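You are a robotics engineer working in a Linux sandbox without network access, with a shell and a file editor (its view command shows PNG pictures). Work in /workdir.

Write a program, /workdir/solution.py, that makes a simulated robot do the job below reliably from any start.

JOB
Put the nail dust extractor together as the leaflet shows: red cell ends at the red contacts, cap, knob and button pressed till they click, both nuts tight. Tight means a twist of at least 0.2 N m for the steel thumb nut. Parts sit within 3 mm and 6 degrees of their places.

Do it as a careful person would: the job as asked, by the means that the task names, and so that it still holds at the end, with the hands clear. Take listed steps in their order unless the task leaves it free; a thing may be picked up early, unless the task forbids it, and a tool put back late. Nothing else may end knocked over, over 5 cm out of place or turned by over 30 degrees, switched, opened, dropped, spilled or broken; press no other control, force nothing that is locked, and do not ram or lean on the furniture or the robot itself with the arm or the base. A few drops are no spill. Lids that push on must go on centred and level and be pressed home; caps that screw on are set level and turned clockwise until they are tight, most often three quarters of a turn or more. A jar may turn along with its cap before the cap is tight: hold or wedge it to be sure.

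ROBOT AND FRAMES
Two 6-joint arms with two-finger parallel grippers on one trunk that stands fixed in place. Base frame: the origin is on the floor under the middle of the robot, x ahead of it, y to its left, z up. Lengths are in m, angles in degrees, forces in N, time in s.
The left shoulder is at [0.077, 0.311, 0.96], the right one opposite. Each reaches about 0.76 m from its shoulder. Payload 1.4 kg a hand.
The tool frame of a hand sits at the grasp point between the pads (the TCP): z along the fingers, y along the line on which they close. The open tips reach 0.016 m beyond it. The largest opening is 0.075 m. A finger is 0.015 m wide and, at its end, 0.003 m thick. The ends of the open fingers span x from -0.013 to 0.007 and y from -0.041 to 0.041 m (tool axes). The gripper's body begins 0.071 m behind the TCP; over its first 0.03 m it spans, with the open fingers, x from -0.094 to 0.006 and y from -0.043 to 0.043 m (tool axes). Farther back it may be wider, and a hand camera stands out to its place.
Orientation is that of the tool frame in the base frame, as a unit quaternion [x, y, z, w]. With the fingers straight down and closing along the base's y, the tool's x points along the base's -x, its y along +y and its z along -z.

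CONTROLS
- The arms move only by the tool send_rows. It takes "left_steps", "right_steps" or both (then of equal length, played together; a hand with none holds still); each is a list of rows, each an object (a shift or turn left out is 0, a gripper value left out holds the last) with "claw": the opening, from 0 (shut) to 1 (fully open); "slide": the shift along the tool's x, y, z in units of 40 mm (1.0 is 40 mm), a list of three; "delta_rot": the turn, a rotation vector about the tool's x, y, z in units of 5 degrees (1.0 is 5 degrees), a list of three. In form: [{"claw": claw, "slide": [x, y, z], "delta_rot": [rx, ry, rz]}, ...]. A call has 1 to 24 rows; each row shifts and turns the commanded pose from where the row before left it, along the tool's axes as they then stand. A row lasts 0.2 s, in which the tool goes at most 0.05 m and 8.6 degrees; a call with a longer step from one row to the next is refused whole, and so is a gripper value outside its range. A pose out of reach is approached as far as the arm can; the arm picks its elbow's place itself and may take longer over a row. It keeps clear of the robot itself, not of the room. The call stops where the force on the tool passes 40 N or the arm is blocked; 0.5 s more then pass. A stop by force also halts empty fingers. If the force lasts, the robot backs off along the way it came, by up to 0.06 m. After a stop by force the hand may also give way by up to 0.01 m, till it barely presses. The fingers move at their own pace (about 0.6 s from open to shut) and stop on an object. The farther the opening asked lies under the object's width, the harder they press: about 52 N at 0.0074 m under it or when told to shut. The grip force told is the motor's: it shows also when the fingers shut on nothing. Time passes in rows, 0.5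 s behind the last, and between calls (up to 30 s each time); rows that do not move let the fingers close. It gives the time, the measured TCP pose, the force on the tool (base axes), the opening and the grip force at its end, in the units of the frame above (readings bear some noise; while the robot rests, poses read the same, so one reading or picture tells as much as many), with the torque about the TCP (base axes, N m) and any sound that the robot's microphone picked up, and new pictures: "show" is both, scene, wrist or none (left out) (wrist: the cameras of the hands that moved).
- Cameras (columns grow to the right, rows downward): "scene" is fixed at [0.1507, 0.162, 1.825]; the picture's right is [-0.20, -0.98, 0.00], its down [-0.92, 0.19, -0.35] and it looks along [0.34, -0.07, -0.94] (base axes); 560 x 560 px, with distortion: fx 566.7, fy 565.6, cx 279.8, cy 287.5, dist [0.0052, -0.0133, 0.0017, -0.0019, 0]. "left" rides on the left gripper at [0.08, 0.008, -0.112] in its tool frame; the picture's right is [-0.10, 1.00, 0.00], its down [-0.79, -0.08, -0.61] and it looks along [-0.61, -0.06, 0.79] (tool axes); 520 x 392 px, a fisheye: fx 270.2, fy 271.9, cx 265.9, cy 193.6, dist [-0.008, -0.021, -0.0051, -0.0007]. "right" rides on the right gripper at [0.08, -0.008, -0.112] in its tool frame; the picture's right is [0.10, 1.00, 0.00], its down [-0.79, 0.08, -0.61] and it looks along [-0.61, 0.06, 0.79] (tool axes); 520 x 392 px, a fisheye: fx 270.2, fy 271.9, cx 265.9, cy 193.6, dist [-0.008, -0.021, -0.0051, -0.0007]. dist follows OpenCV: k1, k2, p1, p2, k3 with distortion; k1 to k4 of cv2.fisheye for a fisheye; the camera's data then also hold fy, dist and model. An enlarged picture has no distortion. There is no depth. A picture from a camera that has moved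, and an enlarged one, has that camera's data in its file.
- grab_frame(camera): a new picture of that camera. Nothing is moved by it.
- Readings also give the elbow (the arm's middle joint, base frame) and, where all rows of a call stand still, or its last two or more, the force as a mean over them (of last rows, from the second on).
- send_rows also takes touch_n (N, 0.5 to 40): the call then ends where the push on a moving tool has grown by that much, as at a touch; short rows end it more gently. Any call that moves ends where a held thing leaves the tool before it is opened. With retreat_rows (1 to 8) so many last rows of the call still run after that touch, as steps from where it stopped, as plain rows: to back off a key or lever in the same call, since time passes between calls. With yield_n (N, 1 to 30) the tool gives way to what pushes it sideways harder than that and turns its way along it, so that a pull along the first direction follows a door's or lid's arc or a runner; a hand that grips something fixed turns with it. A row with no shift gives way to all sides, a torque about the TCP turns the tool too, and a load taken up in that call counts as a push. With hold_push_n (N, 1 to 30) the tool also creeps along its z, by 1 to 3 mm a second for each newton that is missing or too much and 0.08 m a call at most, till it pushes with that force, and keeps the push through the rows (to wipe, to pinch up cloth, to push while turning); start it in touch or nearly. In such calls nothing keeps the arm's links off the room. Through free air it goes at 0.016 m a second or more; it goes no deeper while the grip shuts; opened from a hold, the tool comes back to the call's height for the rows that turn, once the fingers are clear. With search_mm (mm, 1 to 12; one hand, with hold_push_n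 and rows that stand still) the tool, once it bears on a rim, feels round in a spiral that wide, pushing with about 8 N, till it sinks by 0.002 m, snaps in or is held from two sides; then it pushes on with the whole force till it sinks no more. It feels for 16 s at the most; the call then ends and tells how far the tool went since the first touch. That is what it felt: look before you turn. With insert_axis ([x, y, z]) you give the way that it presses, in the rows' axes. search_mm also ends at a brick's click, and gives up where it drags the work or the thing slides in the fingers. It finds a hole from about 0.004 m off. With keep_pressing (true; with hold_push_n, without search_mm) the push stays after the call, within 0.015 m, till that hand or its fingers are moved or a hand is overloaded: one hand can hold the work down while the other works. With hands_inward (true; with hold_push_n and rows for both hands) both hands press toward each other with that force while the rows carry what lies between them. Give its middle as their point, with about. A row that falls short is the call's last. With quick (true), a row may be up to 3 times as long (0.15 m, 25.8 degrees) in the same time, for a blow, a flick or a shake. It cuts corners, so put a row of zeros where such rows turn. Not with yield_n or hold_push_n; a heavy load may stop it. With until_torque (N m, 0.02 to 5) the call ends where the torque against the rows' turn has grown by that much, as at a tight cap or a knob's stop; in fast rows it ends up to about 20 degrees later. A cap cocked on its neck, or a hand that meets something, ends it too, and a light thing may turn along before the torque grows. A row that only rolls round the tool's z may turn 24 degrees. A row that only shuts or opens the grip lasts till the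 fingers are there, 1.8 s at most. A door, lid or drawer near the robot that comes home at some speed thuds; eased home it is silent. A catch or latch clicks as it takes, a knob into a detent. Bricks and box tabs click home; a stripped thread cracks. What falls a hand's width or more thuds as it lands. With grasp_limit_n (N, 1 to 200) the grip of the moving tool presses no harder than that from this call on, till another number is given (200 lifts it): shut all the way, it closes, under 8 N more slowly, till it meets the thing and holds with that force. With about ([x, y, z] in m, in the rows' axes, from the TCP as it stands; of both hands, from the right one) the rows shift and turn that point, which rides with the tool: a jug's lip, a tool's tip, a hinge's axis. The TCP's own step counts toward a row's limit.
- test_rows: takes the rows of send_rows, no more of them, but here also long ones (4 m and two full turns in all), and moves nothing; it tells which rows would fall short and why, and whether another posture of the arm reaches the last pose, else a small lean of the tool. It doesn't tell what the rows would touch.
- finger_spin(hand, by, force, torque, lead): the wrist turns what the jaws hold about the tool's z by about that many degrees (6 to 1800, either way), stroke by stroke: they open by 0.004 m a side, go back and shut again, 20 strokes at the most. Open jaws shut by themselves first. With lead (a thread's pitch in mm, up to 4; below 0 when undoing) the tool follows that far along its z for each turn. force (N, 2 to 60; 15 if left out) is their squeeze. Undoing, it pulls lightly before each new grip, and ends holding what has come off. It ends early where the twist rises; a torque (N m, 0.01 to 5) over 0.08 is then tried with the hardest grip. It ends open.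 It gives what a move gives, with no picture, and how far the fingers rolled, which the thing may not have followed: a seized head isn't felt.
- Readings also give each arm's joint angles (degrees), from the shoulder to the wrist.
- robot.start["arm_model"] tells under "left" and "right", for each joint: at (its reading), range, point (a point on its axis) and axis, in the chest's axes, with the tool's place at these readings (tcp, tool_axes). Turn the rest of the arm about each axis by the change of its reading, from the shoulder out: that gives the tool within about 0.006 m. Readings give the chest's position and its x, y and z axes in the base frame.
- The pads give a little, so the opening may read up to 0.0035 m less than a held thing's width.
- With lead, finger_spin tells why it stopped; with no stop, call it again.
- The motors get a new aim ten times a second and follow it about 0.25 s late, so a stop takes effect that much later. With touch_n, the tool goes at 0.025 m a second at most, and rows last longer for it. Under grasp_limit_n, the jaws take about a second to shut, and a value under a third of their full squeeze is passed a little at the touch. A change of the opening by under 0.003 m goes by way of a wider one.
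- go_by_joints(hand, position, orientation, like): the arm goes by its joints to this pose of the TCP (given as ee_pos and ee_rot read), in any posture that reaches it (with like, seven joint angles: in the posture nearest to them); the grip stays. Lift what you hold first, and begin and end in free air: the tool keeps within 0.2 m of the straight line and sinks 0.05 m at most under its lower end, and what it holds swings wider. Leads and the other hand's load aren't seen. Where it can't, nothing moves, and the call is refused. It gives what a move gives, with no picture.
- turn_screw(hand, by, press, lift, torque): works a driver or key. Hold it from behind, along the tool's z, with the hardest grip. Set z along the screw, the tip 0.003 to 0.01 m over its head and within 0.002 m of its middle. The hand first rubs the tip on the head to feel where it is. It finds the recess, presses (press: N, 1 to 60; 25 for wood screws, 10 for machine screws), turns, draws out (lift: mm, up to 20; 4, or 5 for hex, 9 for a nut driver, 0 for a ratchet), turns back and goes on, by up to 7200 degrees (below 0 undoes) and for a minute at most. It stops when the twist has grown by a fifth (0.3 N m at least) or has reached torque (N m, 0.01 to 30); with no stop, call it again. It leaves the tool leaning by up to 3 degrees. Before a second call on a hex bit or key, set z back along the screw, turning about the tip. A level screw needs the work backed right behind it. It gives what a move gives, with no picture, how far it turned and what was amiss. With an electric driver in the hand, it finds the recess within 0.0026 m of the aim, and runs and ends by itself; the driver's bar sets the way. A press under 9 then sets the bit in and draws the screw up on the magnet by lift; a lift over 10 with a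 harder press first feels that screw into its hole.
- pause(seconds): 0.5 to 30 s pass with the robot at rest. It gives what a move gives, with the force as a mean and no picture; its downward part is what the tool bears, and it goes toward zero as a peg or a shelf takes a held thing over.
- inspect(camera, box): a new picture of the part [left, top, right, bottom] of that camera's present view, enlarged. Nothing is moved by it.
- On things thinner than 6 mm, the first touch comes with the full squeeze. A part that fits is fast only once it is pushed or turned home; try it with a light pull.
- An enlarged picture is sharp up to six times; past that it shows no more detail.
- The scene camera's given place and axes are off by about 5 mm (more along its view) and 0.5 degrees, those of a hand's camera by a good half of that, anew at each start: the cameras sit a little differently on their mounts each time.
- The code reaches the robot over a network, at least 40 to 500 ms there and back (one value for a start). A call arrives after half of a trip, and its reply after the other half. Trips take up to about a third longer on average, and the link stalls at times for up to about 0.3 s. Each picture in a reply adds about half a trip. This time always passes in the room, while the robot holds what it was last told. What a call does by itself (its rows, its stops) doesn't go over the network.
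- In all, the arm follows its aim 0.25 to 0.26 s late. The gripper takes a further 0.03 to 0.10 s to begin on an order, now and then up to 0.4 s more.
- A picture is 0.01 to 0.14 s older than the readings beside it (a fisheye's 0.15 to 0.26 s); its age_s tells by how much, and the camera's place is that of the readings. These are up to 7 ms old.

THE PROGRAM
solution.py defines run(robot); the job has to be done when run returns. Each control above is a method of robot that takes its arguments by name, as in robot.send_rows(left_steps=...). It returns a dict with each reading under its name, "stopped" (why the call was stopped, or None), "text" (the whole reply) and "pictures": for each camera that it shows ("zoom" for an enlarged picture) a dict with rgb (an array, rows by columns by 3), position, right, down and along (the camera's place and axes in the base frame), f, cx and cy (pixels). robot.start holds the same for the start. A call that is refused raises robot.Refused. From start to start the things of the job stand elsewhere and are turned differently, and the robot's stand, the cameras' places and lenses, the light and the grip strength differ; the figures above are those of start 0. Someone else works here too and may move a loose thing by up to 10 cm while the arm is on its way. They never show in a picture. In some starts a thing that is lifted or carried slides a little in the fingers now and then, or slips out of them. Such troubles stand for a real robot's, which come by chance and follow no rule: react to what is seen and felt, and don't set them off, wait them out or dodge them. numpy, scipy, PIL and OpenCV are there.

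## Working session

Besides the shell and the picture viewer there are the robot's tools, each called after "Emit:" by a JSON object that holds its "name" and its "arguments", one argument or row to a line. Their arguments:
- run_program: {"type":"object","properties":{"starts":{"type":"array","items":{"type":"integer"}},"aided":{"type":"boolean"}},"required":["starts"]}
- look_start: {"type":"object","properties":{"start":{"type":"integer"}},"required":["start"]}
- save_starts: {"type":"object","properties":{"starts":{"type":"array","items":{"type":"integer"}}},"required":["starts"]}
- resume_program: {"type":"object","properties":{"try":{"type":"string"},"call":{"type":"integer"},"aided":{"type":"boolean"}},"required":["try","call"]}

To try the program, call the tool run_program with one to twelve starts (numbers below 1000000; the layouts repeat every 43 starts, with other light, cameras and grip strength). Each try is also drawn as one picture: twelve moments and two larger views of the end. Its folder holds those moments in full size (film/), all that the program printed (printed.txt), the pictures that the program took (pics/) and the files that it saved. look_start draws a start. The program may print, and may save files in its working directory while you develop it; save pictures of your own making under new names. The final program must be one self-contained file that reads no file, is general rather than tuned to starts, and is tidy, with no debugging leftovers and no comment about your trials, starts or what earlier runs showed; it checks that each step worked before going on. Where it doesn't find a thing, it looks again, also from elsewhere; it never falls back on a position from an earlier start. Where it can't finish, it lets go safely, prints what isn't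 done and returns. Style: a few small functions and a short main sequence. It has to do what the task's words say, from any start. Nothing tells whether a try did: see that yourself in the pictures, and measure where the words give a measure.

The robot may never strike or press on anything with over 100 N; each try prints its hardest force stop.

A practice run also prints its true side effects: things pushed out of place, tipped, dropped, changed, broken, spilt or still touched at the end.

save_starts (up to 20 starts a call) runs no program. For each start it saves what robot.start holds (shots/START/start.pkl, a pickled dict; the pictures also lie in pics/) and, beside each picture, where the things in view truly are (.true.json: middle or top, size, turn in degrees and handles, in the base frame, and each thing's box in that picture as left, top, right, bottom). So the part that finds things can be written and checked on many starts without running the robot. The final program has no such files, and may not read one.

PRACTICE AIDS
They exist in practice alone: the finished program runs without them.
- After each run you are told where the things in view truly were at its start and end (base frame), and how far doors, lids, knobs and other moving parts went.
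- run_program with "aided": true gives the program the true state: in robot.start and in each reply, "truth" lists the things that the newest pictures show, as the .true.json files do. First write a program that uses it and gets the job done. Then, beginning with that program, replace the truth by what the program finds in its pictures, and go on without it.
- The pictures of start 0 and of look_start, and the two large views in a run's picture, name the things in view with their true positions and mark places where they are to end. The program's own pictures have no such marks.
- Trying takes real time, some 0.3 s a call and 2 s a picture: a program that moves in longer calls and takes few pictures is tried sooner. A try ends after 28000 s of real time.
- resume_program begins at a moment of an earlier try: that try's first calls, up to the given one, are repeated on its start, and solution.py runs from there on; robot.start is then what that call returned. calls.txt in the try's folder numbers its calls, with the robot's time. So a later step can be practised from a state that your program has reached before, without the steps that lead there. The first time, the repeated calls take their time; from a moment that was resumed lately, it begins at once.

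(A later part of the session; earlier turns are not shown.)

```bash
cd /workdir; cat src/d_arm.py src/e_bench.py
```

```text
# ---------------------------------------------------------------- calibration

def bend(q, errors):
    """What the true joint angles have beyond their readings: offsets, and a sag under the arm's weight."""
    sag = np.zeros((3, 6))
    sag[[0, 1, 1, 2], [1, 1, 2, 3]] = errors[6:10]
    return errors[:6] + np.sin(pitches(q)) @ sag


def true_pose(side, q, errors):
    return frame(errors[10:13]) @ forward(side, q + bend(q, errors)) @ frame(errors[13:16], rot(*errors[16:]))


class Calibration:
    """A Kalman filter over the housing's pose and the errors of both arms."""

    DOUBT = np.r_[[2.5 * DEG] * 6, [0.7 * DEG] * 4, [3 * MM] * 3, [0.8 * MM] * 3, [0.3 * DEG] * 3]
    SLOT = {"left": slice(6, 25), "right": slice(25, 44)}

    def __init__(self):
        self.housing, self.errors = frame((0, 0, MAT_TOP)), {side: np.zeros(19) for side in SIGN}
        self.cov = np.diag(np.r_[np.zeros(6), self.DOUBT, self.DOUBT] ** 2)

    def loosen(self, shift, turn):
        """Allows for the housing to have slid by so many mm and degrees."""
        self.cov[:6, :6] += spread([shift, shift, 0], [0, 0, turn])

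    def expect(self, side, q):
        """How the housing's apparent pose depends on the state, and its covariance."""
        pose = true_pose(side, q, self.errors[side])
        A = np.eye(6, 44)
        A[:, self.SLOT[side]] = derivative(lambda e: pose @ inv(true_pose(side, q, e)) @ self.housing, self.errors[side])
        tool = A[:, self.SLOT[side]][:, 13:]
        return A, A @ self.cov @ A.T + tool @ spread(0.4, 0.12) @ tool.T

    def update(self, side, q, seen):
        A, cov = self.expect(side, q)
        gain = self.cov @ A.T @ inv(cov)
        step = gain @ offset(seen.pose, self.housing)
        self.cov -= gain @ (cov - seen.cov) @ gain.T
        self.housing = moved(self.housing, step[:6])
        self.errors = {name: self.errors[name] + step[slot] for name, slot in self.SLOT.items()}


# ---------------------------------------------------------------- the arms

STIFFNESS = np.array([80, 80, 80, 10, 10, 10])
FRICTION = np.array([0.45, 1.15, 1.1, 1.15, 1.05, 0.85]) * DEG
RUN_UP = np.array([0, 0, 0, -1.4, 1.5, 1.5]) * DEG
TRAVEL_HEIGHT, WIDEST = 0.92, 75


def lag(q, way):
    """By how much each joint trails its command while it turns that way."""
    reach = np.sin(pitches(q)) @ [UPPER, FORE, 0.074]
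    falling, rising = [0.6, 0.2 + 4.6 * reach, 1.3, 1.35, 1.22, 0.95], [0.6, 0.4 + 2.8 * reach, 0.85, 1.3, 1.22, 0.95]
    return np.where(way > 0, rising, falling) * np.sign(way) * DEG


def between(a, b, count):
    return [a + (b - a) * (k + 1) / count for k in range(count)]


def size_of(A, B):
    """A step's length in rows."""
    step = offset(B, A)
    return max(norm(step[:3]) / 0.045, norm(step[3:]) / (8 * DEG))


def row_towards(command, T):
    """A row, and the command that it leaves; the robot counts in tenths of a mm and hundredths of a degree."""
    step = inv(command) @ T
    shift, turn = step[:3, 3].round(4), (rotvec(step[:3, :3]) / DEG).round(2)
    return {"slide": (shift / 0.04).tolist(), "delta_rot": (turn / 5).tolist()}, command @ frame(shift, rot(*turn * DEG))


class Arm:
    """Moves one arm in true coordinates, leading each soft joint by the lag that its friction causes."""

    def __init__(self, robot, side, calibration):
        self.robot, self.side, self.calibration = robot, side, calibration
        self.lens = robot.start["pictures"][side]
        self.mount = inv(read_pose(robot.start, side)) @ camera_pose(self.lens)
        self.slack, self.white = FRICTION, 5.25
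        self.clicks, self.held = 0, None  # held: the pose in the tool of the part in the fingers
        self.take(robot.start, resync=True)

    def take(self, reading, resync=False):
        self.reading, self.q = reading, read_joints(reading, self.side)
        self.opening = reading[self.side + "_grip_width"] / MM
        self.clicks += "heard: snap" in reading["text"]
        self.halted = reading["stopped"] or ("out of reach" if "approached as far as" in reading["text"] else None)
        if resync or self.halted:
            self.aim, self.command = self.q, read_pose(reading, self.side)
        if reading["stopped"]: note(self.side, "STOP", reading["stopped"])  # dbg
        trace(self, reading)  # dbg

    def pose_at(self, q):
        return true_pose(self.side, q, self.calibration.errors[self.side])

    @property
    def pose(self):
        return self.pose_at(self.q)

    def joints(self, T):
        """The readings at which the tool truly is at T, and the angle that is then left to spare."""
        errors = self.calibration.errors[self.side]
        true = inverse(self.side, frame(-errors[10:13]) @ T @ inv(frame(errors[13:16], rot(*errors[16:]))))
        q = true - bend(true - bend(true, errors), errors)
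        return q, np.minimum(leeway(q), true[..., 2] - LOW[2] + 5 * DEG)

    def leaning(self, T):
        """Joints for the place of T, with the fingers tilted outward as far as the reach demands."""
        axis = unit(np.cross(T[:3, 3] - BASE[self.side], [0, 0, 1]))
        for lean in np.arange(0, 60) * DEG:
            q, spare = self.joints(moved(T, np.r_[0, 0, 0, axis * lean]))
            if spare > 1.5 * DEG:
                return q
        raise Trouble("a place is out of reach")

    def rates(self, q, point):
        """How a point fixed to the tool shifts, and the tool turns, with each joint."""
        return derivative(lambda x: self.pose_at(x) @ frame(point), q)

    def rows(self, aims):
        """Rows that take the command through these joint angles, with what each of them aims at."""
        aim, command, rows = self.aim, self.command, []
        for goal in np.clip(aims, LOW, HIGH):
            count = int(max(1.1 * size_of(command, forward(self.side, goal)), np.abs(goal - aim).max() / (10 * DEG))) + 1
            for aim in between(aim, goal, count):
                row, command = row_towards(command, forward(self.side, aim))
                rows.append((row, aim, command))
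        return rows

    def send(self, rows, **options):
        self.take(self.robot.send_rows(**{self.side + "_steps": rows}, **options))

    def play(self, aims, **options):
        """Commands these joint angles in turn."""
        rows = self.rows(aims)
        for start in range(0, len(rows), 24):
            batch = rows[start:start + 24]
            _, self.aim, self.command = batch[-1]
            self.send([row for row, _, _ in batch], **options)
            if self.halted:
                raise Trouble(f"the {self.side} arm was stopped: {self.halted}")

    def lead(self, path):
        """The commands under which the joints keep to a path."""
        return [q + lag(q, step * (np.abs(step) > 0.02 * DEG)) for q, step in zip(path, np.diff([self.q, *path], axis=0))]

    def follow(self, path):
        """Runs a path of joint angles through free air."""
        last = path[-1] - [self.q, *path][max(len(path) - 4, 0)]  # dbg
        aims = self.lead(path)
        self.play(aims + [aims[-1]] * 2 + [path[-1]])
        note("    follow", (path[-1] - self.q) / DEG, last / DEG, np.abs(lag(path[-1], last)) / DEG, self.q[2] / DEG)  # dbg

    def line(self, A, B, pace=0.02):
        """Joint angles along a straight line, for so many m a row."""
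        step = offset(B, A)
        count = int(max(norm(step[:3]) / pace, norm(step[3:]) / (200 * DEG * pace))) + 2
        return [self.leaning(moved(A, part)) for part in between(np.zeros(6), step, count)]

    def go(self, goal, pace=0.02):
        self.follow(self.line(self.pose, goal, pace))

    def route(self, goal, height):
        """Joint angles that lead up to a height, across and down to the goal."""
        here = self.pose
        up = self.line(here, raised(here, height - here[2, 3]), 0.025) if here[2, 3] < height else [self.q]
        down = self.line(raised(goal, height - goal[2, 3]), goal, 0.025) if goal[2, 3] < height else []
        over = self.leaning(raised(goal, max(height - goal[2, 3], 0)))
        count = int(1.6 * max(size_of(self.pose_at(up[-1]), self.pose_at(over)), np.abs(over - up[-1]).max() / (9 * DEG))) + 2
        return up + [up[-1] + (over - up[-1]) * (1 - np.cos(a)) / 2 for a in between(0, np.pi, count)] + down

    def travel(self, goal, height=TRAVEL_HEIGHT):
        self.follow(self.route(goal, height))

    def mend(self, goal, point, within):
        """Turns the wrist till the shoulder alone can bring a point of the tool to its place at the goal, and
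        gives that turn of the shoulder. A stuck joint can't make a small step, so it backs off for a run-up."""
        for attempt in range(10):
            rates = self.rates(self.q, point)
            miss = offset(goal @ frame(point), self.pose @ frame(point))
            step = np.linalg.solve(rates[np.ix_([0, 1, 2, 5], [1, 3, 4, 5])], miss[[0, 1, 2, 5]])
            step = np.r_[0, step[0], 0, step[1:]]
            wrong = np.abs(step) * [0, 0, 0, 0.25, 0.18, 0.06] > within * max(1, attempt / 3)
            note("  mend", attempt, step / DEG, "tilt", (miss - rates @ step)[3:5] / DEG, "dz", miss[2] / MM, self.slack[3:] / DEG)  # dbg
            if not wrong.any() or attempt == 9:
                return step[1]
            gap = -max(miss[2], step[1] * rates[2, 1])
            if gap < 2.5 * MM:
                self.sink(self.swing(gap - 7 * MM))
                continue
            start, end = self.q + (step + RUN_UP) * wrong, self.q + step * wrong
            lead = np.sign(RUN_UP) * wrong
            self.play(between(self.q, start + lead * FRICTION, 2) + [start + lead * FRICTION]
                      + between(start - lead * self.slack, end - lead * self.slack, 5) + [end - lead * self.slack] * 2 + [end])
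            self.slack = np.clip(self.slack + 0.7 * lead * (self.q - end), 0.3 * FRICTION, 2 * FRICTION)

    def swing(self, depth, q=None):
        """The turn of the shoulder that lowers the hand by that much."""
        return -depth / self.rates(self.q if q is None else q, np.zeros(3))[2, 1]

    def sink(self, angle):
        """Lowers the hand by the shoulder alone, or lifts it."""
        start, turn = self.q, np.eye(6)[1] * angle
        path = between(start + 0.7 * lag(start, turn), start + turn + lag(start, turn), int(abs(angle) / (0.25 * DEG)) + 2)
        self.play(path + [path[-1]] * 2)
        note("  sink", angle / DEG, (self.q - start) / DEG)  # dbg
        self.rest()

    def rest(self):
        """Lets the command go to where the arm stands."""
        self.play([self.q])

    def push(self, point, force):
        """Presses a point of the tool straight down."""
        twist = self.rates(self.q, point)[2] * -force / STIFFNESS
        twist += FRICTION * np.clip(twist / FRICTION, -1, 1) * 0.7
        start = self.q
        self.play(between(start, start + twist, int(force / 3) + 3) + [start + twist] * 2)
        note("  push", force, offset(self.pose @ frame(point), self.pose_at(start) @ frame(point)) * U, self.reading[self.side + "_contact_force"])  # dbg
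        self.play(between(self.aim, self.q, 3))

    def set_grip(self, opening, **options):
        self.send([{"claw": float(np.clip(opening / WIDEST, 0, 1))}], **options)

    def look(self, centre, radius):
        """An enlarged picture of a ball in the room."""
        pose, lens = self.pose @ self.mount, self.lens
        way = apply(inv(pose), centre)
        angle = np.arctan2(norm(way[:2]), way[2])
        angle *= 1 + lens["dist"] @ angle ** np.array([2, 4, 6, 8])
        middle = np.array([lens["cx"], lens["cy"]]) + lens["f"] * angle * unit(way[:2])
        half = int(np.clip(lens["f"] * np.arctan(radius / norm(way)), 44, 150))
        left, top = np.clip(middle - half, 0, np.array(lens["rgb"].shape[1::-1]) - 2 * half).astype(int).tolist()
        reply = self.robot.inspect(camera=self.side, box=[left, top, left + 2 * half, top + 2 * half])
        tell(reply)  # dbg
        return View(reply["pictures"]["zoom"], pose, [(gripper_shape(round(self.opening)), self.pose), (DECK, spot())], self.white)

    def jump(self, T):
        """Goes to a pose as it reads, by the joints; this also tells where the command stands."""
        try:
            self.take(self.robot.go_by_joints(hand=self.side, position=T[:3, 3].tolist(),
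                                              orientation=Rotation.from_matrix(T[:3, :3]).as_quat().tolist()))
        except self.robot.Refused:
            note("jump refused")  # dbg
            return
        if not self.halted:
            self.aim, self.command = inverse(self.side, T), T

    def withdraw(self, height):
        """Lifts the hand straight up into free air."""
        self.go(raised(self.pose, height), 0.008)
        self.jump(forward(self.side, self.q))
# ---------------------------------------------------------------- the bench

FLIP = spot(90, yaw=180)  # the fan box looks the same when the housing is turned about it
PARKS = [(0.27, 0.36, 0.99), (0.2, 0.52, 1.0), (0.3, 0.2, 1.0)]


class Bench:
    """The arms, and what is known of the things in front of them."""

    def __init__(self, robot):
        self.robot, self.calibration = robot, Calibration()
        self.arms = {side: Arm(robot, side, self.calibration) for side in SIGN}
        self.loose, self.placed, self.shape, self.mat, self.surveys = [], [], HOUSING, np.eye(4), 0
        self.mishaps = []  # the ways to hold a part that have not worked in this step

    @property
    def housing(self):
        return self.calibration.housing

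    def level(self, points):
        """The height of the mat or of the table under each point."""
        return MAT_TOP - MAT_THICKNESS * np.any(np.abs(apply(inv(self.mat), points)[:, :2]) > MAT_HALF, axis=1)

    def height(self, points):
        return (points[:, 2] - self.level(points)).min()

    @property
    def assembly(self):
        return self.shape, self.housing

    def obstacles(self, but=None):
        return ([self.assembly] + [(shape, self.mat) for shape in SURROUNDINGS]
                + [(part.kind.shape, part.pose) for part in self.loose if part is not but])

    def add(self, step, part, T):
        """Notes that a part now sits in the housing, at T."""
        self.loose.remove(part)
        self.placed.append(step)
        self.shape = Shape(self.shape.solids + set_at(step.kind.shape, T))
        self.shape.tag = ('solids', self.shape.solids)  # dbg

    def headroom(self, arm, goal):
        """The height at which the hand clears all that lies on its way to a goal."""
        return TRAVEL_HEIGHT if norm((goal - arm.pose)[:2, 3]) > 0.03 else 0

    def make_room(self, worker):
        """Parks all but one arm."""
        for arm in self.arms.values():
            if arm is not worker and norm((arm.pose - park_pose(arm))[:3, 3]) > 0.04:
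                arm.travel(park_pose(arm))


def park_pose(arm, place=PARKS[0]):
    return hand_pose(np.array(place) * [1, SIGN[arm.side], 1], 15 * SIGN[arm.side])


def spot_housing(bench):
    """Finds the housing roughly in the scene camera, moving the arms if they hide it."""
    middle, fits = np.array([0.46, 0.02, MAT_TOP]), []
    for place in PARKS:
        for arm in bench.arms.values():
            arm.jump(park_pose(arm, place if arm.side == "left" else PARKS[0]))
        size = bench.robot.start["pictures"]["scene"]["rgb"].shape
        picture = bench.robot.inspect(camera="scene", box=[0, 0, size[1], size[0]])["pictures"]["zoom"]
        view = View(picture, camera_pose(picture))
        found = search(HOUSING, [frame(middle) @ spot(yaw=yaw) for yaw in range(0, 360, 5)],
                       Chart(view, raised(frame(middle), 0.04), 0.42, 3 * MM))
        fits += [fit(HOUSING, T, [view], spread([20, 20, 10], [0.7, 0.7, 5]), (3, 2, 1.2)) for _, T in found[:4]]
        best = max(fits, key=lambda f: f.support)
        fits.append(fit(HOUSING, best.pose @ FLIP, [view], spread([20, 20, 10], [0.7, 0.7, 5]), (3, 2, 1.2)))
        best = max(fits, key=lambda f: f.support)
        note("scene", best.support, best.pose[:3, 3] * 1e3, yaw_of(best.pose) / DEG); keep("scene", view, [(HOUSING, best.pose)])  # dbg
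        if best.support > 0.43:
            break
    bench.calibration.housing = frame((*best.pose[:2, 3], MAT_TOP), rot(z=yaw_of(best.pose)))
    bench.calibration.loosen(15, 1.5)
    return view, best.pose


def spot_mat(view, housing):
    """Finds the green mat under the housing."""
    middle, grid = frame(housing[:3, 3]), np.array(list(product(range(-140, 141, 10), range(-380, 381, 10), [0]))) * MM
    found = search(MAT, [middle @ spot(yaw=yaw) for yaw in range(-2, 3)], Chart(view, middle, 0.56, 4 * MM), 8)
    _, T = max(found, key=lambda pair: pair[0] + np.mean(view.tones(apply(pair[1], grid)) @ [-1, 1, 0] > 0.12))
    seen = fit(MAT, T, [view], spread([10, 10, 0.5], [0.3, 0.3, 1]), (3, 2, 1.2))
    note("mat", seen.support, seen.pose[:3, 3] * 1e3, yaw_of(seen.pose) / DEG); keep("mat", view, [(MAT, seen.pose)])  # dbg
    return seen.pose


def viewpoint(arm, centre, distance, yaw=0, tilt=-15):
    """A pose from which the camera sees a place past the fingertips, as steeply as the arm allows."""
    way = centre - BASE[arm.side]
    for lean, nearer, share in product(range(tilt, 50, 5), (0, 0.04), (1, 0.5, 0)):
        T = hand_pose(centre, share * np.arctan2(way[1], way[0]) / DEG + yaw, lean)
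        T = T @ frame((distance - nearer) * np.array([np.sin(18 * DEG), 0, -np.cos(18 * DEG)]) - arm.mount[:3, 3])
        if arm.joints(T)[1] > 6 * DEG and T[0, 3] > 0.24 and (T @ arm.mount)[0, 3] > 0.16 and T[2, 3] > 0.89:
            return T
    return None


def sight_housing(bench, arm, view):
    """Fits the housing in a picture and learns from it; gives its pose as this hand finds it here, or None."""
    before, calibration = arm.pose, bench.calibration
    _, cov = calibration.expect(arm.side, arm.q)
    if np.sqrt(np.trace(cov[:3, :3])) > 4 * MM:
        seen, flipped = (refit(bench.shape, T, view, apply(T, np.array([0, 0, 0.03])), 0.16, 0.11, cov, range(-12, 13, 3))
                         for T in (bench.housing, bench.housing @ FLIP))
        if flipped.support > max(seen.support, 0.4):
            calibration.housing, seen = bench.housing @ FLIP, flipped
    else:
        seen = fit(bench.shape, bench.housing, [view], cov, (10, 5, 2.5, 1.2))
    note("housing", arm.side, seen.support, offset(seen.pose, bench.housing) * U, "sd", np.sqrt(np.diag(cov)) * U); keep("housing", view, [(bench.shape, seen.pose)], prior=bench.housing, cov=cov, q=arm.q, side=arm.side)  # dbg
    if seen.support < 0.4:
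        return None
    calibration.update(arm.side, arm.q, seen)
    return arm.pose @ inv(before) @ seen.pose


def calibrate_mount(arm):
    """Finds where the camera truly sits on the hand, from the outline of the open fingers."""
    tips = np.array([0, 0, 0.005])
    view = arm.look(apply(arm.pose, tips), 0.056)
    view.pose, view.eye, view.blockers = arm.mount, arm.mount[:3, 3], []
    seen = refit(OPEN_FINGERS, np.eye(4), view, tips, 0.06, 0.012, spread(3, 0.1))
    note("mount", arm.side, seen.support, offset(seen.pose, np.eye(4)) * U); keep("fingers", view, [(OPEN_FINGERS, seen.pose)])  # dbg
    return seen


def calibrate(bench, arm):
    """Shows the hand's camera its own fingers and the housing from several postures."""
    arm.set_grip(WIDEST)
    fits = []
    for x, y in ((0.3, 0.3), (0.4, 0.4), (0.36, 0.2), (0.42, 0.3)):
        arm.travel(hand_pose((x, y * SIGN[arm.side], 0.95), 0, 10))
        fits.append(calibrate_mount(arm))
        if fits[-1].support > 0.62:
            break
    arm.mount = inv(max(fits, key=lambda f: f.support).pose) @ arm.mount
    arm.set_grip(0)
    middle, sightings = bench.housing[:3, 3] + [0, 0, 0.03], 0
    for distance, yaw, tilt in ((0.33, 0, -10), (0.3, -50, 10), (0.25, 0, 25), (0.28, 50, -5), (0.33, 20, 15), (0.26, -20, 0)):
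        T = viewpoint(arm, middle, distance, yaw, tilt)
        if T is not None and sightings < 4:
            arm.travel(T)
            sightings += sight_housing(bench, arm, arm.look(middle, 0.16)) is not None
    if sightings < 3:
        raise Trouble(f"the {arm.side} camera does not find the housing")


def survey(bench, arm, tiles):
    """Pictures of the table on this arm's side of the housing, each with the place that it shows."""
    views = []
    bench.make_room(arm)
    arm.set_grip(0)
    for x, y in tiles:
        centre = np.array([bench.mat[0, 3] + x, bench.housing[1, 3] + y * SIGN[arm.side], MAT_TOP - 2 * MM])
        while (T := viewpoint(arm, centre, 0.37)) is None and centre[0] < 0.32:
            centre[0] += 0.02
        if T is None: note("no viewpoint", centre)  # dbg
        if T is not None:
            arm.travel(T)
            views.append((arm.look(centre, 0.17), centre))
            views[-1][0].blockers.append(bench.assembly)
            keep("survey", views[-1][0], centre=centre, housing=bench.housing)  # dbg
    if not bench.surveys:
        arm.white = np.median([np.log(np.percentile(view.smooth, 90, axis=(0, 1))) for view, _ in views], axis=0)
    for view, _ in views:
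        view.white = arm.white
    return views


TILES = [[(-0.14, 0), (-0.12, 0.2), (0.1, 0.2), (0.1, 0.43), (-0.12, 0.43)],
         [(-0.12, 0.1), (0.13, 0.08), (0, 0.16), (0.14, 0.32), (0, 0.35), (0, 0.52), (-0.15, 0.32)]]


def take_stock(bench):
    """Finds the parts that are still loose, from other viewpoints each time."""
    views = [view for arm in bench.arms.values() for view in survey(bench, arm, TILES[bench.surveys % 2])]
    bench.loose = [part for part in bench.loose if part.overlaps(*bench.assembly)]
    bench.surveys += 1
    for kind in KINDS:
        count = sum(step.kind is kind for step in STEPS) - sum(thing.kind is kind for thing in bench.placed + bench.loose)
        found = [guess for view, centre in views for guess in guesses(kind, view, centre, 0.19)] if count else []
        bench.loose += best_parts(kind, found, bench.obstacles(), count, 4 + 4 * count)
    note("stock", [(p.kind.name, (p.place * 1e3).round().tolist(), round(p.score, 2)) for p in bench.loose])  # dbg


def set_up(bench):
    view, housing = spot_housing(bench)
    mat = spot_mat(view, housing)
    for arm in bench.arms.values():
        bench.make_room(arm)
        calibrate(bench, arm)
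    shift = (bench.housing - housing) @ spot(45)
    bench.mat = frame((*(mat + shift)[:2, 3], MAT_TOP), rot(z=yaw_of(mat)))
```

```bash
cd /workdir; cat src/f_plan.py
```

```text
# ---------------------------------------------------------------- planning a grasp

PAD = np.array([[x, 0, z] for z in range(17) for x in range(-7 - (16 - z) // 2, 7)]) * MM


@lru_cache(None)
def hold_pose(kind, grip, tilt):
    """The tool's pose in the part's frame, with the pads' share that bears on the part centred on it."""
    (yaw, shift, _), (low, high) = grip, np.array(kind.band) * MM
    T = hand_pose((0, 0, 0), 0, tilt)
    pad = apply(T, PAD)
    bearing = pad[pad[:, 2] < pad[:, 2].min() + high - low]
    return spot(yaw=yaw) @ frame((shift * MM - bearing[:, 0].mean(), 0, low - pad[:, 2].min())) @ T


def strain(arm, poses):
    """How awkward each pose and the way down to it are for the arm; infinite if out of reach."""
    total = 0
    for height, margin in (0, 4 * DEG), (0.02, 2 * DEG):
        q, spare = arm.joints(raised(poses, height))
        elbow, wrist, lean, roll = np.abs(q.T[2:]) / DEG
        awkward = [np.maximum(55 - elbow, 0) / 9, np.maximum(wrist - 72, 0) / 12, lean / 45, (lean / 50) ** 2, roll / 110]
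        total += np.where(spare > margin, np.sum(np.square(awkward), 0), np.inf) / 2
    return total


def crowding(bench, arm, T):
    """Grows as the hand comes near the robot's body; infinite if it meets that, or its camera the table."""
    gap = min(body_gap(forward(arm.side, arm.joints(raised(T, height))[0])) for height in (0, 0.03, 0.06))
    return 3 * max(1 - gap / 0.04, 0) if gap > 10 * MM and bench.height(apply(T, CAMERA.points)) > 6 * MM else np.inf


def clearance(T, opening, obstacles):
    """How near the hand at T comes to any of the obstacles, in mm."""
    hand, gaps = gripper_shape(round(opening)), [1.0]
    for shape, pose in obstacles:
        if norm(pose[:2, 3] - T[:2, 3]) < shape.radius + 0.2:
            gaps += [shape.gap(apply(inv(pose) @ T, hand.points)), hand.gap(apply(inv(T) @ pose, shape.points)),
                     shape.gap(apply(inv(pose) @ T, CAMERA.points)) - 5 * MM]
    return min(gaps) / MM


class Holds:
    """The ways in which the hands can hold a part that is at some pose."""

    def __init__(self, bench, part, pose, seated=False):
        self.bench, self.part, self.kind, self.pose, self.seated = bench, part, part.kind, pose, seated
        self.obstacles = bench.obstacles(part)
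        self.bottom = min(bench.height(apply(pose, self.kind.shape.points)), 0) - 0.5 * MM
        self.room = ((16, 3), (10, 2), (5, 0.5)) if seated else ((24, 5), (16, 4), (10, 3), (7, 2))
        self.ways, self.known = {}, {}
        for way in product(bench.arms.values(), self.kind.grips, range(-30, 50, 5)):
            poses = pose @ self.kind.turns @ hold_pose(self.kind, *way[1:])
            costs = strain(way[0], poses)
            self.ways[way] = [(costs[i], poses[i]) for i in np.argsort(costs) if costs[i] < np.inf]

    @cached_property
    def least(self):
        """The cost of the handiest way."""
        cost = np.inf
        for way in sorted(self.ways, key=self.floor):
            cost = min(cost, self.best(way)[0]) if self.floor(way) + 0.5 < cost else cost
        return cost

    def floor(self, way):
        return self.ways[way][0][0] if self.ways[way] else np.inf

    def options(self, way):
        """For a way to hold it: the costs, tool poses and openings with which the hand fits in."""
        arm, (_, _, width), _ = way
        for cost, T in self.ways[way]:
            cost += crowding(self.bench, arm, T)
            if cost == np.inf:
                continue
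            eye, middle = (T @ arm.mount)[:3, 3], self.pose[None, :3, 3]
            hidden = DECK.hides(eye, middle) | HOUSING.hides(*(apply(inv(self.bench.housing), p) for p in (eye, middle)), -8 * MM)
            for rank, (extra, gap) in enumerate(self.room):
                opening = min(width + extra, WIDEST)
                if (self.bench.height(apply(T, gripper_shape(round(opening)).points)) > self.bottom
                        and clearance(T, opening, self.obstacles) > gap):
                    yield cost + 0.3 * rank ** 2 + 3 * hidden[0], T, opening
                    break

    def best(self, way):
        if way not in self.known:
            self.known[way] = min(islice(self.options(way), 3), key=lambda option: option[0], default=(np.inf, None, None))
        return self.known[way]


@dataclass
class Plan:
    cost: float
    arm: Arm = None
    part: Part = None
    width: float = 0
    hold: np.ndarray = None  # the tool's pose on the part
    pick: np.ndarray = None  # the tool's pose in the room, and its opening there
    opening: float = 0
    put: np.ndarray = None
    release: float = 0
    action: str = "rest"
    way: tuple = (None, None, 0)  # the arm, the grip and the tilt
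    goal: Holds = None
    end: np.ndarray = None  # where a shove should leave the part


def plan_move(source, goal):
    """The handiest way to hold a part both where it is and where it is to go."""
    def fixed(way):
        failures = sum(other[:2] == way[:2] and abs(other[2] - way[2]) < 10 for other in source.bench.mishaps)
        return ((way[2] - 5) / 22) ** 2 + 0.3 * min(source.kind.grips.index(way[1]), 3) + failures

    plan = Plan(np.inf)
    for way in sorted(source.ways, key=lambda w: fixed(w) + source.floor(w) + goal.floor(w)):
        if fixed(way) + source.floor(way) + goal.floor(way) >= plan.cost:
            break
        if goal.best(way)[0] < np.inf:
            (a, *pick), (b, *put) = source.best(way), goal.best(way)
            if fixed(way) + a + b < plan.cost:
                plan = Plan(fixed(way) + a + b, way[0], source.part, way[1][2], hold_pose(source.kind, *way[1:]), *pick, *put,
                            "seat" if goal.seated else "rest", way, goal)
    return plan


def room_round(bench, part, T):
    """How far a part at T keeps from the other things and from the table's edge."""
    kind = part.kind
    gaps = [apply(T, kind.shape.points)[:, 0].min() - (bench.mat[0, 3] - 0.21)]
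    for shape, pose in bench.obstacles(part):
        if norm(pose[:2, 3] - T[:2, 3]) < shape.radius + kind.shape.radius + 0.03:
            inside = Part(kind, T).overlaps(shape, pose) or Part(kind, pose).overlaps(kind.shape, T)
            gaps.append(-1 if inside else min(shape.gap(apply(inv(pose) @ T, kind.shape.points[::4])),
                                              kind.shape.gap(apply(inv(T) @ pose, shape.points[::2]))))
    return min(gaps)


def free_spots(bench, part):
    """Level poses on the table with room for a part, from the middle of the arms' reach outward."""
    kind, taken = part.kind, np.empty((0, 3))
    places = sorted(product(range(240, 600, 20), range(-440, 441, 20)), key=lambda p: np.hypot(p[0] - 380, abs(p[1]) * 0.5 - 60))
    for (x, y), yaw in product(places, range(0, 360 // kind.symmetry, 30)):
        if np.any(norm((taken - [x, y, yaw]) / [50, 50, 1], axis=1) < 1):
            continue
        T = spot(x, y, MAT_TOP / MM, yaw)
        middle, whole = (bench.level(apply(T, drum(r, 0, 1, n=8)[0])) for r in (25, kind.shape.radius / MM + 12))
        T[2, 3] = middle.min()
        if middle.min() == whole.max() and room_round(bench, part, T) > 12 * MM:
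            taken = np.vstack([taken, [x, y, yaw]])
            yield T


def plan_rest(source, goal):
    """A move to a place on the table from which the part can be taken to its goal."""
    best = Plan(np.inf)
    for count, T in enumerate(free_spots(source.bench, source.part) if source.least + goal.least < np.inf else []):
        middle = Holds(source.bench, source.part, T)
        plan = plan_move(source, middle)
        if plan.cost < best.cost:
            plan.cost += plan_move(middle, goal).cost + 2
            best = min(best, plan, key=lambda p: p.cost)
        if best.cost < count / 4 + 5 or count > 250:
            break
    return best


def shoved(part, point, way, distance):
    """The poses through which a part slides when a point of it is pushed along the table."""
    poses, local, drag = [part.pose], apply(inv(part.pose), point), (0.6 * part.kind.shape.radius) ** 2
    for _ in range(5):
        lever = (apply(poses[-1], local) - poses[-1][:3, 3]) * [1, 1, 0]
        shift = (drag * way + lever * (lever @ way)) / (drag + lever @ lever) * distance / 5
        poses.append(moved(poses[-1], np.r_[shift, np.cross(lever, shift) / drag]))
    return poses


def shove_hand(bench, part, point, way, distance):
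    """The handiest plan to push a point of a part with the shut fingers, their tips at the point's height."""
    options, hand, obstacles = [], gripper_shape(0), bench.obstacles(part)
    for arm, yaw, lean in product(bench.arms.values(), range(0, 360, 30), range(-30, 46, 10)):
        R = rot(*unit(np.cross(point - BASE[arm.side], [0, 0, 1])) * lean * DEG) @ hand_pose(point, yaw)[:3, :3]
        T = frame(point - [0, 0, (hand.points @ R[2]).min()], R)
        T[:2, 3] -= R[:2, 2] * 14 * MM
        options.append((strain(arm, np.array([frame(way * s) @ T for s in (-0.02, distance)])).sum() + (lean / 25) ** 2, arm, T))
    for cost, arm, T in sorted(options, key=lambda option: option[0])[:40]:
        starts = (frame(-way * back * MM) @ T for back in (10, 14, 19, 25))
        start = next((S for S in starts if clearance(S, 0, [(part.kind.shape, part.pose)]) > 3.5), None)
        if cost < np.inf and start is not None:
            end = frame(way * distance) @ T
            cost += crowding(bench, arm, start) + crowding(bench, arm, end)
            if cost < np.inf and all(clearance(S, 0, obstacles) > 3 for S in (start, (start + end) / 2, end)):
                return Plan(cost, arm, part, 0, inv(part.pose) @ start, start, 0, end, 0, "shove")
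    return Plan(np.inf)


def plan_shove(bench, part):
    """A push that brings a part to where it can be taken, or at least nearer the middle of an arm's reach."""
    hull, options = part.kind.shape.hull[:, 0] * MM, []
    room = min(room_round(bench, part, part.pose) - MM, 5 * MM)
    for heading, share in product(np.arange(12) * 30 * DEG, (0, 0.6, -0.6) if part.kind.shape.radius > 0.02 else (0,)):
        R = rot(z=heading)
        line = np.linspace([-0.13, 0, 0], [0, 0, 0], 131) + [0, share * (hull @ R[:2, 1]).max(), 0]
        entry = next(p for p in line @ R.T if p @ R[:, 0] > -MM or cv2.pointPolygonTest(part.kind.shape.hull, p[:2] / MM, False) >= 0)
        point, way = apply(part.pose, entry), unit(part.pose[:3, :3] @ R[:, 0] * [1, 1, 0])
        point[2] = bench.level(point + np.outer([-0.02, 0, 0.05], way)).max() + 3 * MM
        path = shoved(part, point, way, 0.05)
        steps = [bench.level(apply(T, np.c_[hull, hull[:, 0] * 0])).max() for T in path]
        if max(steps) == steps[0] and all(room_round(bench, part, T) > room for T in path[1:]):
            remote = min(abs(norm((path[-1][:3, 3] - base)[:2]) - 0.38) for base in BASE.values())
            options.append((min(Holds(bench, part, path[-1]).least, 6) + 30 * remote, point, way, path[-1]))
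    best = Plan(np.inf)
    for cost, point, way, end in sorted(options, key=lambda option: option[0]):
        if cost < best.cost:
            plan = shove_hand(bench, part, point, way, 0.05)
            plan.cost, plan.end = cost + plan.cost / 3, end
            best = min(best, plan, key=lambda p: p.cost)
    return best


def plan_nudge(bench, part, seat):
    """A push on that side of a filter which has stayed on the rim of its pocket."""
    outward = np.sign((inv(seat) @ bench.housing)[1, 3] * -1)
    sides = [([59, 0], [0, 9]), ([-59, 0], [0, 9]), ([0, 27 * outward], [25, 0])]
    middle, along = (np.array([*v, 0]) * MM for v in max(sides, key=lambda s: apply(part.pose, np.array([*s[0], 0]) * MM)[2]))
    plans = []
    for share in (0, 1, -1):
        point = np.r_[apply(part.pose, middle + share * along)[:2], seat[2, 3] + 12.5 * MM]
        plans.append(shove_hand(bench, part, point, -seat[:3, :3] @ unit(middle), 7 * MM))
        plans[-1].cost, plans[-1].end, plans[-1].action = plans[-1].cost / 3, seat, "nudge"
    return min(plans, key=lambda p: p.cost)
```

```bash
cd /workdir; cat src/g_move.py src/h_fit.py
```

```text
# ---------------------------------------------------------------- taking parts and putting them down

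def close_up(arm, kind, T, blockers):
    view = arm.look(apply(T, np.array([0, 0, kind.shape.height / 2])), kind.shape.radius + 0.012)
    view.blockers += blockers
    return view


def refine(kind, starts, view, cov, slides=(0,), enough=0.55):
    """Fits a part from each of some poses in turn, until the fit is good enough."""
    best = Fit(starts[0], 0.0, cov)
    for T in starts:
        if best.support < enough:
            best = max(best, fit_part(kind, T, view, cov, 2.5, slides), key=lambda f: f.support)
    tag = sys._getframe(1).f_code.co_name; note(tag, kind.name, best.support, offset(best.pose, starts[0]) * U, "shown", share_shown(kind, starts[0], view), "sd", np.sqrt(np.diag(best.cov)) * U); keep(tag + " " + kind.name, view, [(kind.shape, best.pose)], prior=starts[0], cov=cov)  # dbg
    return best


def check_place(bench, arm, part, doubt):
    """Corrects a part's pose by a close picture, unless little of it shows; False if it isn't there."""
    view = close_up(arm, part.kind, part.pose, [bench.assembly])
    seen = refine(part.kind, [part.pose], view, doubt, part.kind.slides[:3])
    if share_shown(part.kind, part.pose, view) < 0.25:
        return True
    if seen.support > 0.37:
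        part.pose = levelled(seen.pose)
    return seen.support > 0.37


def relocate(bench, arm, part, reach):
    """Looks for a part within reach of where it was; False if it isn't there."""
    kind, centre = part.kind, np.r_[part.place[:2], max(part.place[2], MAT_TOP) - 2 * MM]
    view = arm.look(centre + [0, 0, kind.shape.height / 2], kind.shape.radius + reach)
    view.blockers.append(bench.assembly)
    taken = [(p.kind.shape, p.pose) for p in bench.loose if p is not part]
    found = [p for rough in ([(1.0, part.pose, view)], guesses(kind, view, centre, reach + 0.01))
             for p in best_parts(kind, rough, taken, 1, 3)]
    keep("relocate " + kind.name, view, [(kind.shape, p.pose) for p in found], prior=part.pose)  # dbg
    if found:
        best = max(found, key=lambda p: p.score)
        note("relocated", kind.name, best.score, offset(nearest_turn(kind, best.pose, part.pose), part.pose) * U, "z", best.place[2] * 1e3, "tilt", tilt_of(best.pose) / DEG)  # dbg
        part.pose = levelled(nearest_turn(kind, best.pose, part.pose))
    return bool(found)


def look_round(bench, arm, part):
    """Looks for a part that is not where it was from farther off, and forgets it if it isn't seen."""
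    T = viewpoint(arm, part.place, 0.33)
    if T is not None:
        arm.set_grip(0)
        arm.travel(T)
    if not relocate(bench, arm, part, 0.13):
        note("lost", part.kind.name)  # dbg
        bench.loose.remove(part)


def close_in(bench, plan):
    """Brings the open hand over the part; False if that doesn't lie as the plan had it."""
    arm, part, kind = plan.arm, plan.part, plan.part.kind
    planned = part.pose = plan.pick @ inv(plan.hold)

    def as_planned():
        change = offset(part.pose, planned)
        return norm(change[:3]) < 10 * MM and norm(change[3:]) < 7 * DEG

    arm.set_grip(WIDEST)
    arm.travel(raised(plan.pick, 0.1), bench.headroom(arm, plan.pick))
    found = relocate(bench, arm, part, 0.025)
    if found and as_planned():
        arm.go(raised(part.pose @ plan.hold, max(kind.shape.height, 0.02) + 0.012))
        found = check_place(bench, arm, part, spread(2.5, 3))
    if not found:
        look_round(bench, arm, part)
    return found and as_planned()


def hover(arm, goal, gap=8 * MM):
    """Goes to where the shoulder alone lowers the tool by about that gap to the goal."""
    q = arm.leaning(goal)
    arm.go(arm.pose_at(q - np.eye(6)[1] * arm.swing(gap, q)), 0.008)


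def settle(arm, goal, point):
    """Lowers the hand from just over a goal till a point of it is in its place."""
    extra = 0
    for within in np.array([1.1, 1.2, 1.3, 1.5, 1.8, 2.2, 2.6, 3]) * MM:
        angle, shoulder = arm.mend(goal, point, within), arm.q[1]
        if angle < -1.3 * arm.swing(within):
            arm.sink(angle - arm.swing(5 * MM))
        elif angle > arm.swing(within):
            arm.sink(max(angle + extra, 0.05 * DEG))
            extra += 0.7 * (shoulder + angle - arm.q[1])
        else:
            note("settled", offset(arm.pose, goal) * U)  # dbg
            return
    raise Trouble("the hand does not get to its place")


def shove(plan):
    arm, start = plan.arm, plan.part.pose @ plan.hold
    arm.set_grip(0)
    hover(arm, start)
    settle(arm, start, np.array([0, 0, 0.014]))
    plan.part.pose = plan.end
    arm.go(start @ inv(plan.pick) @ plan.put, 0.005)
    arm.go(frame(unit((plan.pick - plan.put)[:3, 3]) * 0.008 + [0, 0, 0.035]) @ arm.pose, 0.008)


def study_hold(arm, plan):
    """Finds how the part sits in the fingers, where it may have slid or swung."""
    kind, T, axis = plan.part.kind, arm.pose @ arm.held, arm.pose[:3, 1]
    starts = [moved(T, np.r_[0, 0, -slide * MM, axis * swing * DEG]) for slide, swing in product((0, 5), (0, 10, -10))]
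    view = close_up(arm, kind, T, [])
    seen = refine(kind, starts, view, spread(2, 3), kind.slides[:3])
    held = inv(arm.pose) @ frame(0.005 * (seen.pose[:3, 3] - view.eye)) @ seen.pose  # blur makes it look nearer
    if seen.support < 0.35 or tilt_of(plan.hold @ held) > 16 * DEG:
        raise Trouble(f"the {kind.name} does not sit well in the fingers")
    arm.held = held


def pick_up(bench, plan):
    arm, part, kind = plan.arm, plan.part, plan.part.kind
    middle = np.array([0, 0, np.mean(kind.band) * MM])
    arm.set_grip(plan.opening)
    hover(arm, part.pose @ plan.hold)
    if not check_place(bench, arm, part, spread([2, 2, 1.5], 2)):
        raise Trouble(f"the {kind.name} is not between the fingers")
    settle(arm, part.pose @ plan.hold, apply(inv(plan.hold), middle))
    held = inv(arm.pose) @ part.pose
    arm.set_grip(0)
    note("closed", arm.opening, plan.width)  # dbg
    if abs(arm.opening + 1.2 - plan.width) > 3:
        raise Trouble(f"the fingers have missed the {kind.name}")
    held[1, 3] -= apply(held, middle)[1]
    arm.held = held
    bench.loose.remove(part)
    arm.go(raised(arm.pose, 0.03), 0.008)
    study_hold(arm, plan)


def let_go(bench, plan, opening):
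    """Leaves the part where it is and lifts the fingers clear."""
    arm = plan.arm
    plan.part.pose, arm.held = levelled(arm.pose @ arm.held), None
    bench.loose.append(plan.part)
    arm.set_grip(opening)
    arm.withdraw(0.05)


def put_down(bench, plan, place, opening):
    """Sets the part in the hand on the table."""
    arm = plan.arm
    arm.travel(raised(place, 0.025) @ inv(arm.held), bench.headroom(arm, place))
    with suppress(Trouble):
        study_hold(arm, plan)
    hover(arm, place @ inv(arm.held))
    for _ in range(4):
        height = arm.pose[2, 3]
        arm.sink(arm.swing(max((arm.pose @ arm.held)[2, 3] - place[2, 3], 0) + 3 * MM))
        if height - arm.pose[2, 3] < 1.5 * MM:
            break
    note("put down", offset(arm.pose @ arm.held, place) * U)  # dbg
    let_go(bench, plan, opening)
# ---------------------------------------------------------------- fitting parts

PECKS = [(0, 0), (0, 0), (1.3, 0), (-1.3, 0), (0, 1.3), (0, -1.3), (2.6, 0), (-2.6, 0)]  # mm along and across the sight
LEDGE = 78.7 * MM  # just over the frame's middle bar


def wide_view(bench, arm, blockers=()):
    view = arm.look(apply(bench.housing, np.array([0, 0, 0.04])), 0.13)
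    view.blockers += blockers
    return view


def study_housing(bench, arm, blockers=()):
    """The housing's pose as this hand finds it here, even if it has been moved."""
    view = wide_view(bench, arm, blockers)
    housing = sight_housing(bench, arm, view)
    if housing is None:
        bench.calibration.loosen(40, 8)
        housing = sight_housing(bench, arm, view)
    if housing is None:
        raise Trouble("the housing is not seen")
    return housing


def study_seat(bench, arm, step, housing):
    """Finds the seat in a picture of the whole housing and a close one."""
    wide = wide_view(bench, arm, [(step.kind.shape, arm.pose @ arm.held)])
    close = arm.look(raised(housing @ step.seat, step.entry * MM / 2)[:3, 3], step.kind.shape.radius + 0.025)
    close.blockers = wide.blockers
    seen = fit(bench.shape, housing, [wide, close], spread(2, 0.3), (7, 3.5, 2, 1.3))
    note("seat", seen.support, offset(seen.pose @ step.seat, housing @ step.seat) * U); keep("seat wide", wide, [(bench.shape, seen.pose)]); first = seen.pose  # dbg
    if step.guide:
        seen = fit(step.guide, seen.pose, [close], spread([0.7, 0.7, 0.05], [0.02, 0.02, 0.3]), (5, 2.5, 1.5))
        note("guide", seen.support, offset(seen.pose @ step.seat, first @ step.seat) * U)  # dbg
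    keep("seat", close, [(step.guide or bench.shape, seen.pose), (step.kind.shape, arm.pose @ arm.held)])  # dbg
    return nearest_turn(step.kind, seen.pose @ step.seat, arm.pose @ arm.held)


def line_up(bench, arm, step, housing, peck):
    """Brings the part to just over its seat; gives that and the shoulder's turn down to the entry."""
    seat = nearest_turn(step.kind, housing @ step.seat, arm.pose @ arm.held)
    sight = unit((seat - arm.pose @ arm.mount)[:3, 3] * [1, 1, 0])
    shift = frame((peck[0] * sight + peck[1] * np.cross([0, 0, 1], sight) + [0, 0, step.entry]) * MM)
    hover(arm, shift @ seat @ inv(arm.held))
    for _ in range(3):
        seat, before = study_seat(bench, arm, step, housing), arm.q
        angle = arm.mend(shift @ seat @ inv(arm.held), arm.held[:3, 3], 0.5 * MM)
        if arm.q is before:
            break
    return seat, angle


def height_over(arm, seat):
    """How many mm the part in the hand stands over its seat."""
    note("   at", offset(arm.pose @ arm.held, seat) * U)  # dbg
    return (arm.pose @ arm.held - seat)[2, 3] / MM


def press_in(plan, step, seat, angle):
    """Lowers the part by that turn of the shoulder and on into its seat; False if it doesn't go in."""
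    arm, point = plan.arm, plan.arm.held[:3, 3]
    arm.sink(angle + arm.swing(3.5 * MM))
    if height_over(arm, seat) > step.entry - 2.5:
        arm.push(point, 6)
    if height_over(arm, seat) > step.entry - 2.5:
        return False
    arm.play(arm.lead(arm.line(arm.pose, seat @ inv(arm.held), 0.004)))
    arm.rest()
    for force in (10, 18, 28) if step.clicks else (6, 11):
        arm.push(point, force)
        if arm.clicks > 0 if step.clicks else height_over(arm, seat) < 2.5:
            step.clicks and height_over(arm, seat)  # dbg
            return True
    return False


def hold_over(plan, step, seat, angle):
    """Lowers a filter as far as the fingers fit, to be dropped into its pocket from there."""
    arm = plan.arm
    tips = apply(step.seat @ inv(arm.held), gripper_shape(round(plan.width)).points)[:, 2].min()
    arm.sink(angle - arm.swing(LEDGE - tips - step.entry * MM))
    settle(arm, raised(seat, LEDGE - tips) @ inv(arm.held), arm.held[:3, 3])
    height_over(arm, seat)  # dbg
    return True


def start_thread(plan, step, seat, angle):
    """Turns a nut on its stud under a light push; False if it doesn't sink onto the thread."""
    arm = plan.arm
    arm.sink(angle + arm.swing(3.5 * MM))
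    height_over(arm, seat)  # dbg
    arm.push(arm.held[:3, 3], 5)
    height_over(arm, seat)  # dbg
    twist(arm, arm.held[:3, 3], plan.goal.runs(plan.way)[0].span, 0.25)
    study_hold(arm, plan)
    return height_over(arm, seat) < step.entry - 4


def insert(bench, plan, step):
    """Takes the part in the hand to its seat, trying round about it till it goes in."""
    arm, kind, seat = plan.arm, step.kind, raised(plan.put @ inv(plan.hold), -step.drop * MM)
    finish, arm.clicks = {FILTER: hold_over, NUT: start_thread}.get(kind, press_in), 0
    for peck in PECKS:
        arm.travel(raised(seat, (step.entry + 25) * MM) @ inv(arm.held), bench.headroom(arm, seat @ inv(arm.held)))
        study_hold(arm, plan)
        housing = study_housing(bench, arm, [(kind.shape, arm.pose @ arm.held)])
        seat, angle = line_up(bench, arm, step, housing, peck)
        if finish(plan, step, seat, angle):
            return
        keep("missed", arm.look(apply(arm.pose, arm.held[:3, 3]), kind.shape.radius + 0.02), [(kind.shape, arm.pose @ arm.held), (bench.shape, housing)])  # dbg
        arm.withdraw((step.entry + 15 - height_over(arm, seat)) * MM)
    raise Trouble(f"the {kind.name} does not go in")


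def check_seat(bench, plan, step):
    """Looks at a part that has been left at its seat, and notes it as fitted unless it lies high or askew."""
    arm, part, kind = plan.arm, plan.part, step.kind
    arm.set_grip(WIDEST)
    housing = study_housing(bench, arm, [(kind.shape, part.pose)])
    seat = nearest_turn(kind, housing @ step.seat, part.pose)
    view = close_up(arm, kind, seat, [(bench.shape, housing)])
    turns = [seat @ spot(yaw=yaw) for yaw in ((0, 13, 26, 39) if kind is FAN else (0,))]
    seated = refine(kind, turns, view, spread([1, 1, 0.7], [0.5, 0.5, 5 if kind is FAN else 1])).pose
    low, high = (refine(kind, [raised(seated, height * MM) for height in heights], view, cov, enough=1) for heights, cov in (
        ((0,), spread([1, 1, 0.7], 1)), ((0, 4, 8), spread([1.5, 1.5, 3], 4))))
    rise = (apply(high.pose, kind.shape.points) - apply(seat, kind.shape.points))[:, 2].max()
    note("rise", rise / MM, low.support, high.support)  # dbg
    if kind is not NUT and rise > 4 * MM and high.support > max(low.support + 0.05, 0.45):
        part.pose = high.pose
    else:
        bench.add(step, part, step.seat @ spot(yaw=yaw_of(inv(housing @ step.seat) @ seated) / DEG * (kind is FAN)))
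```

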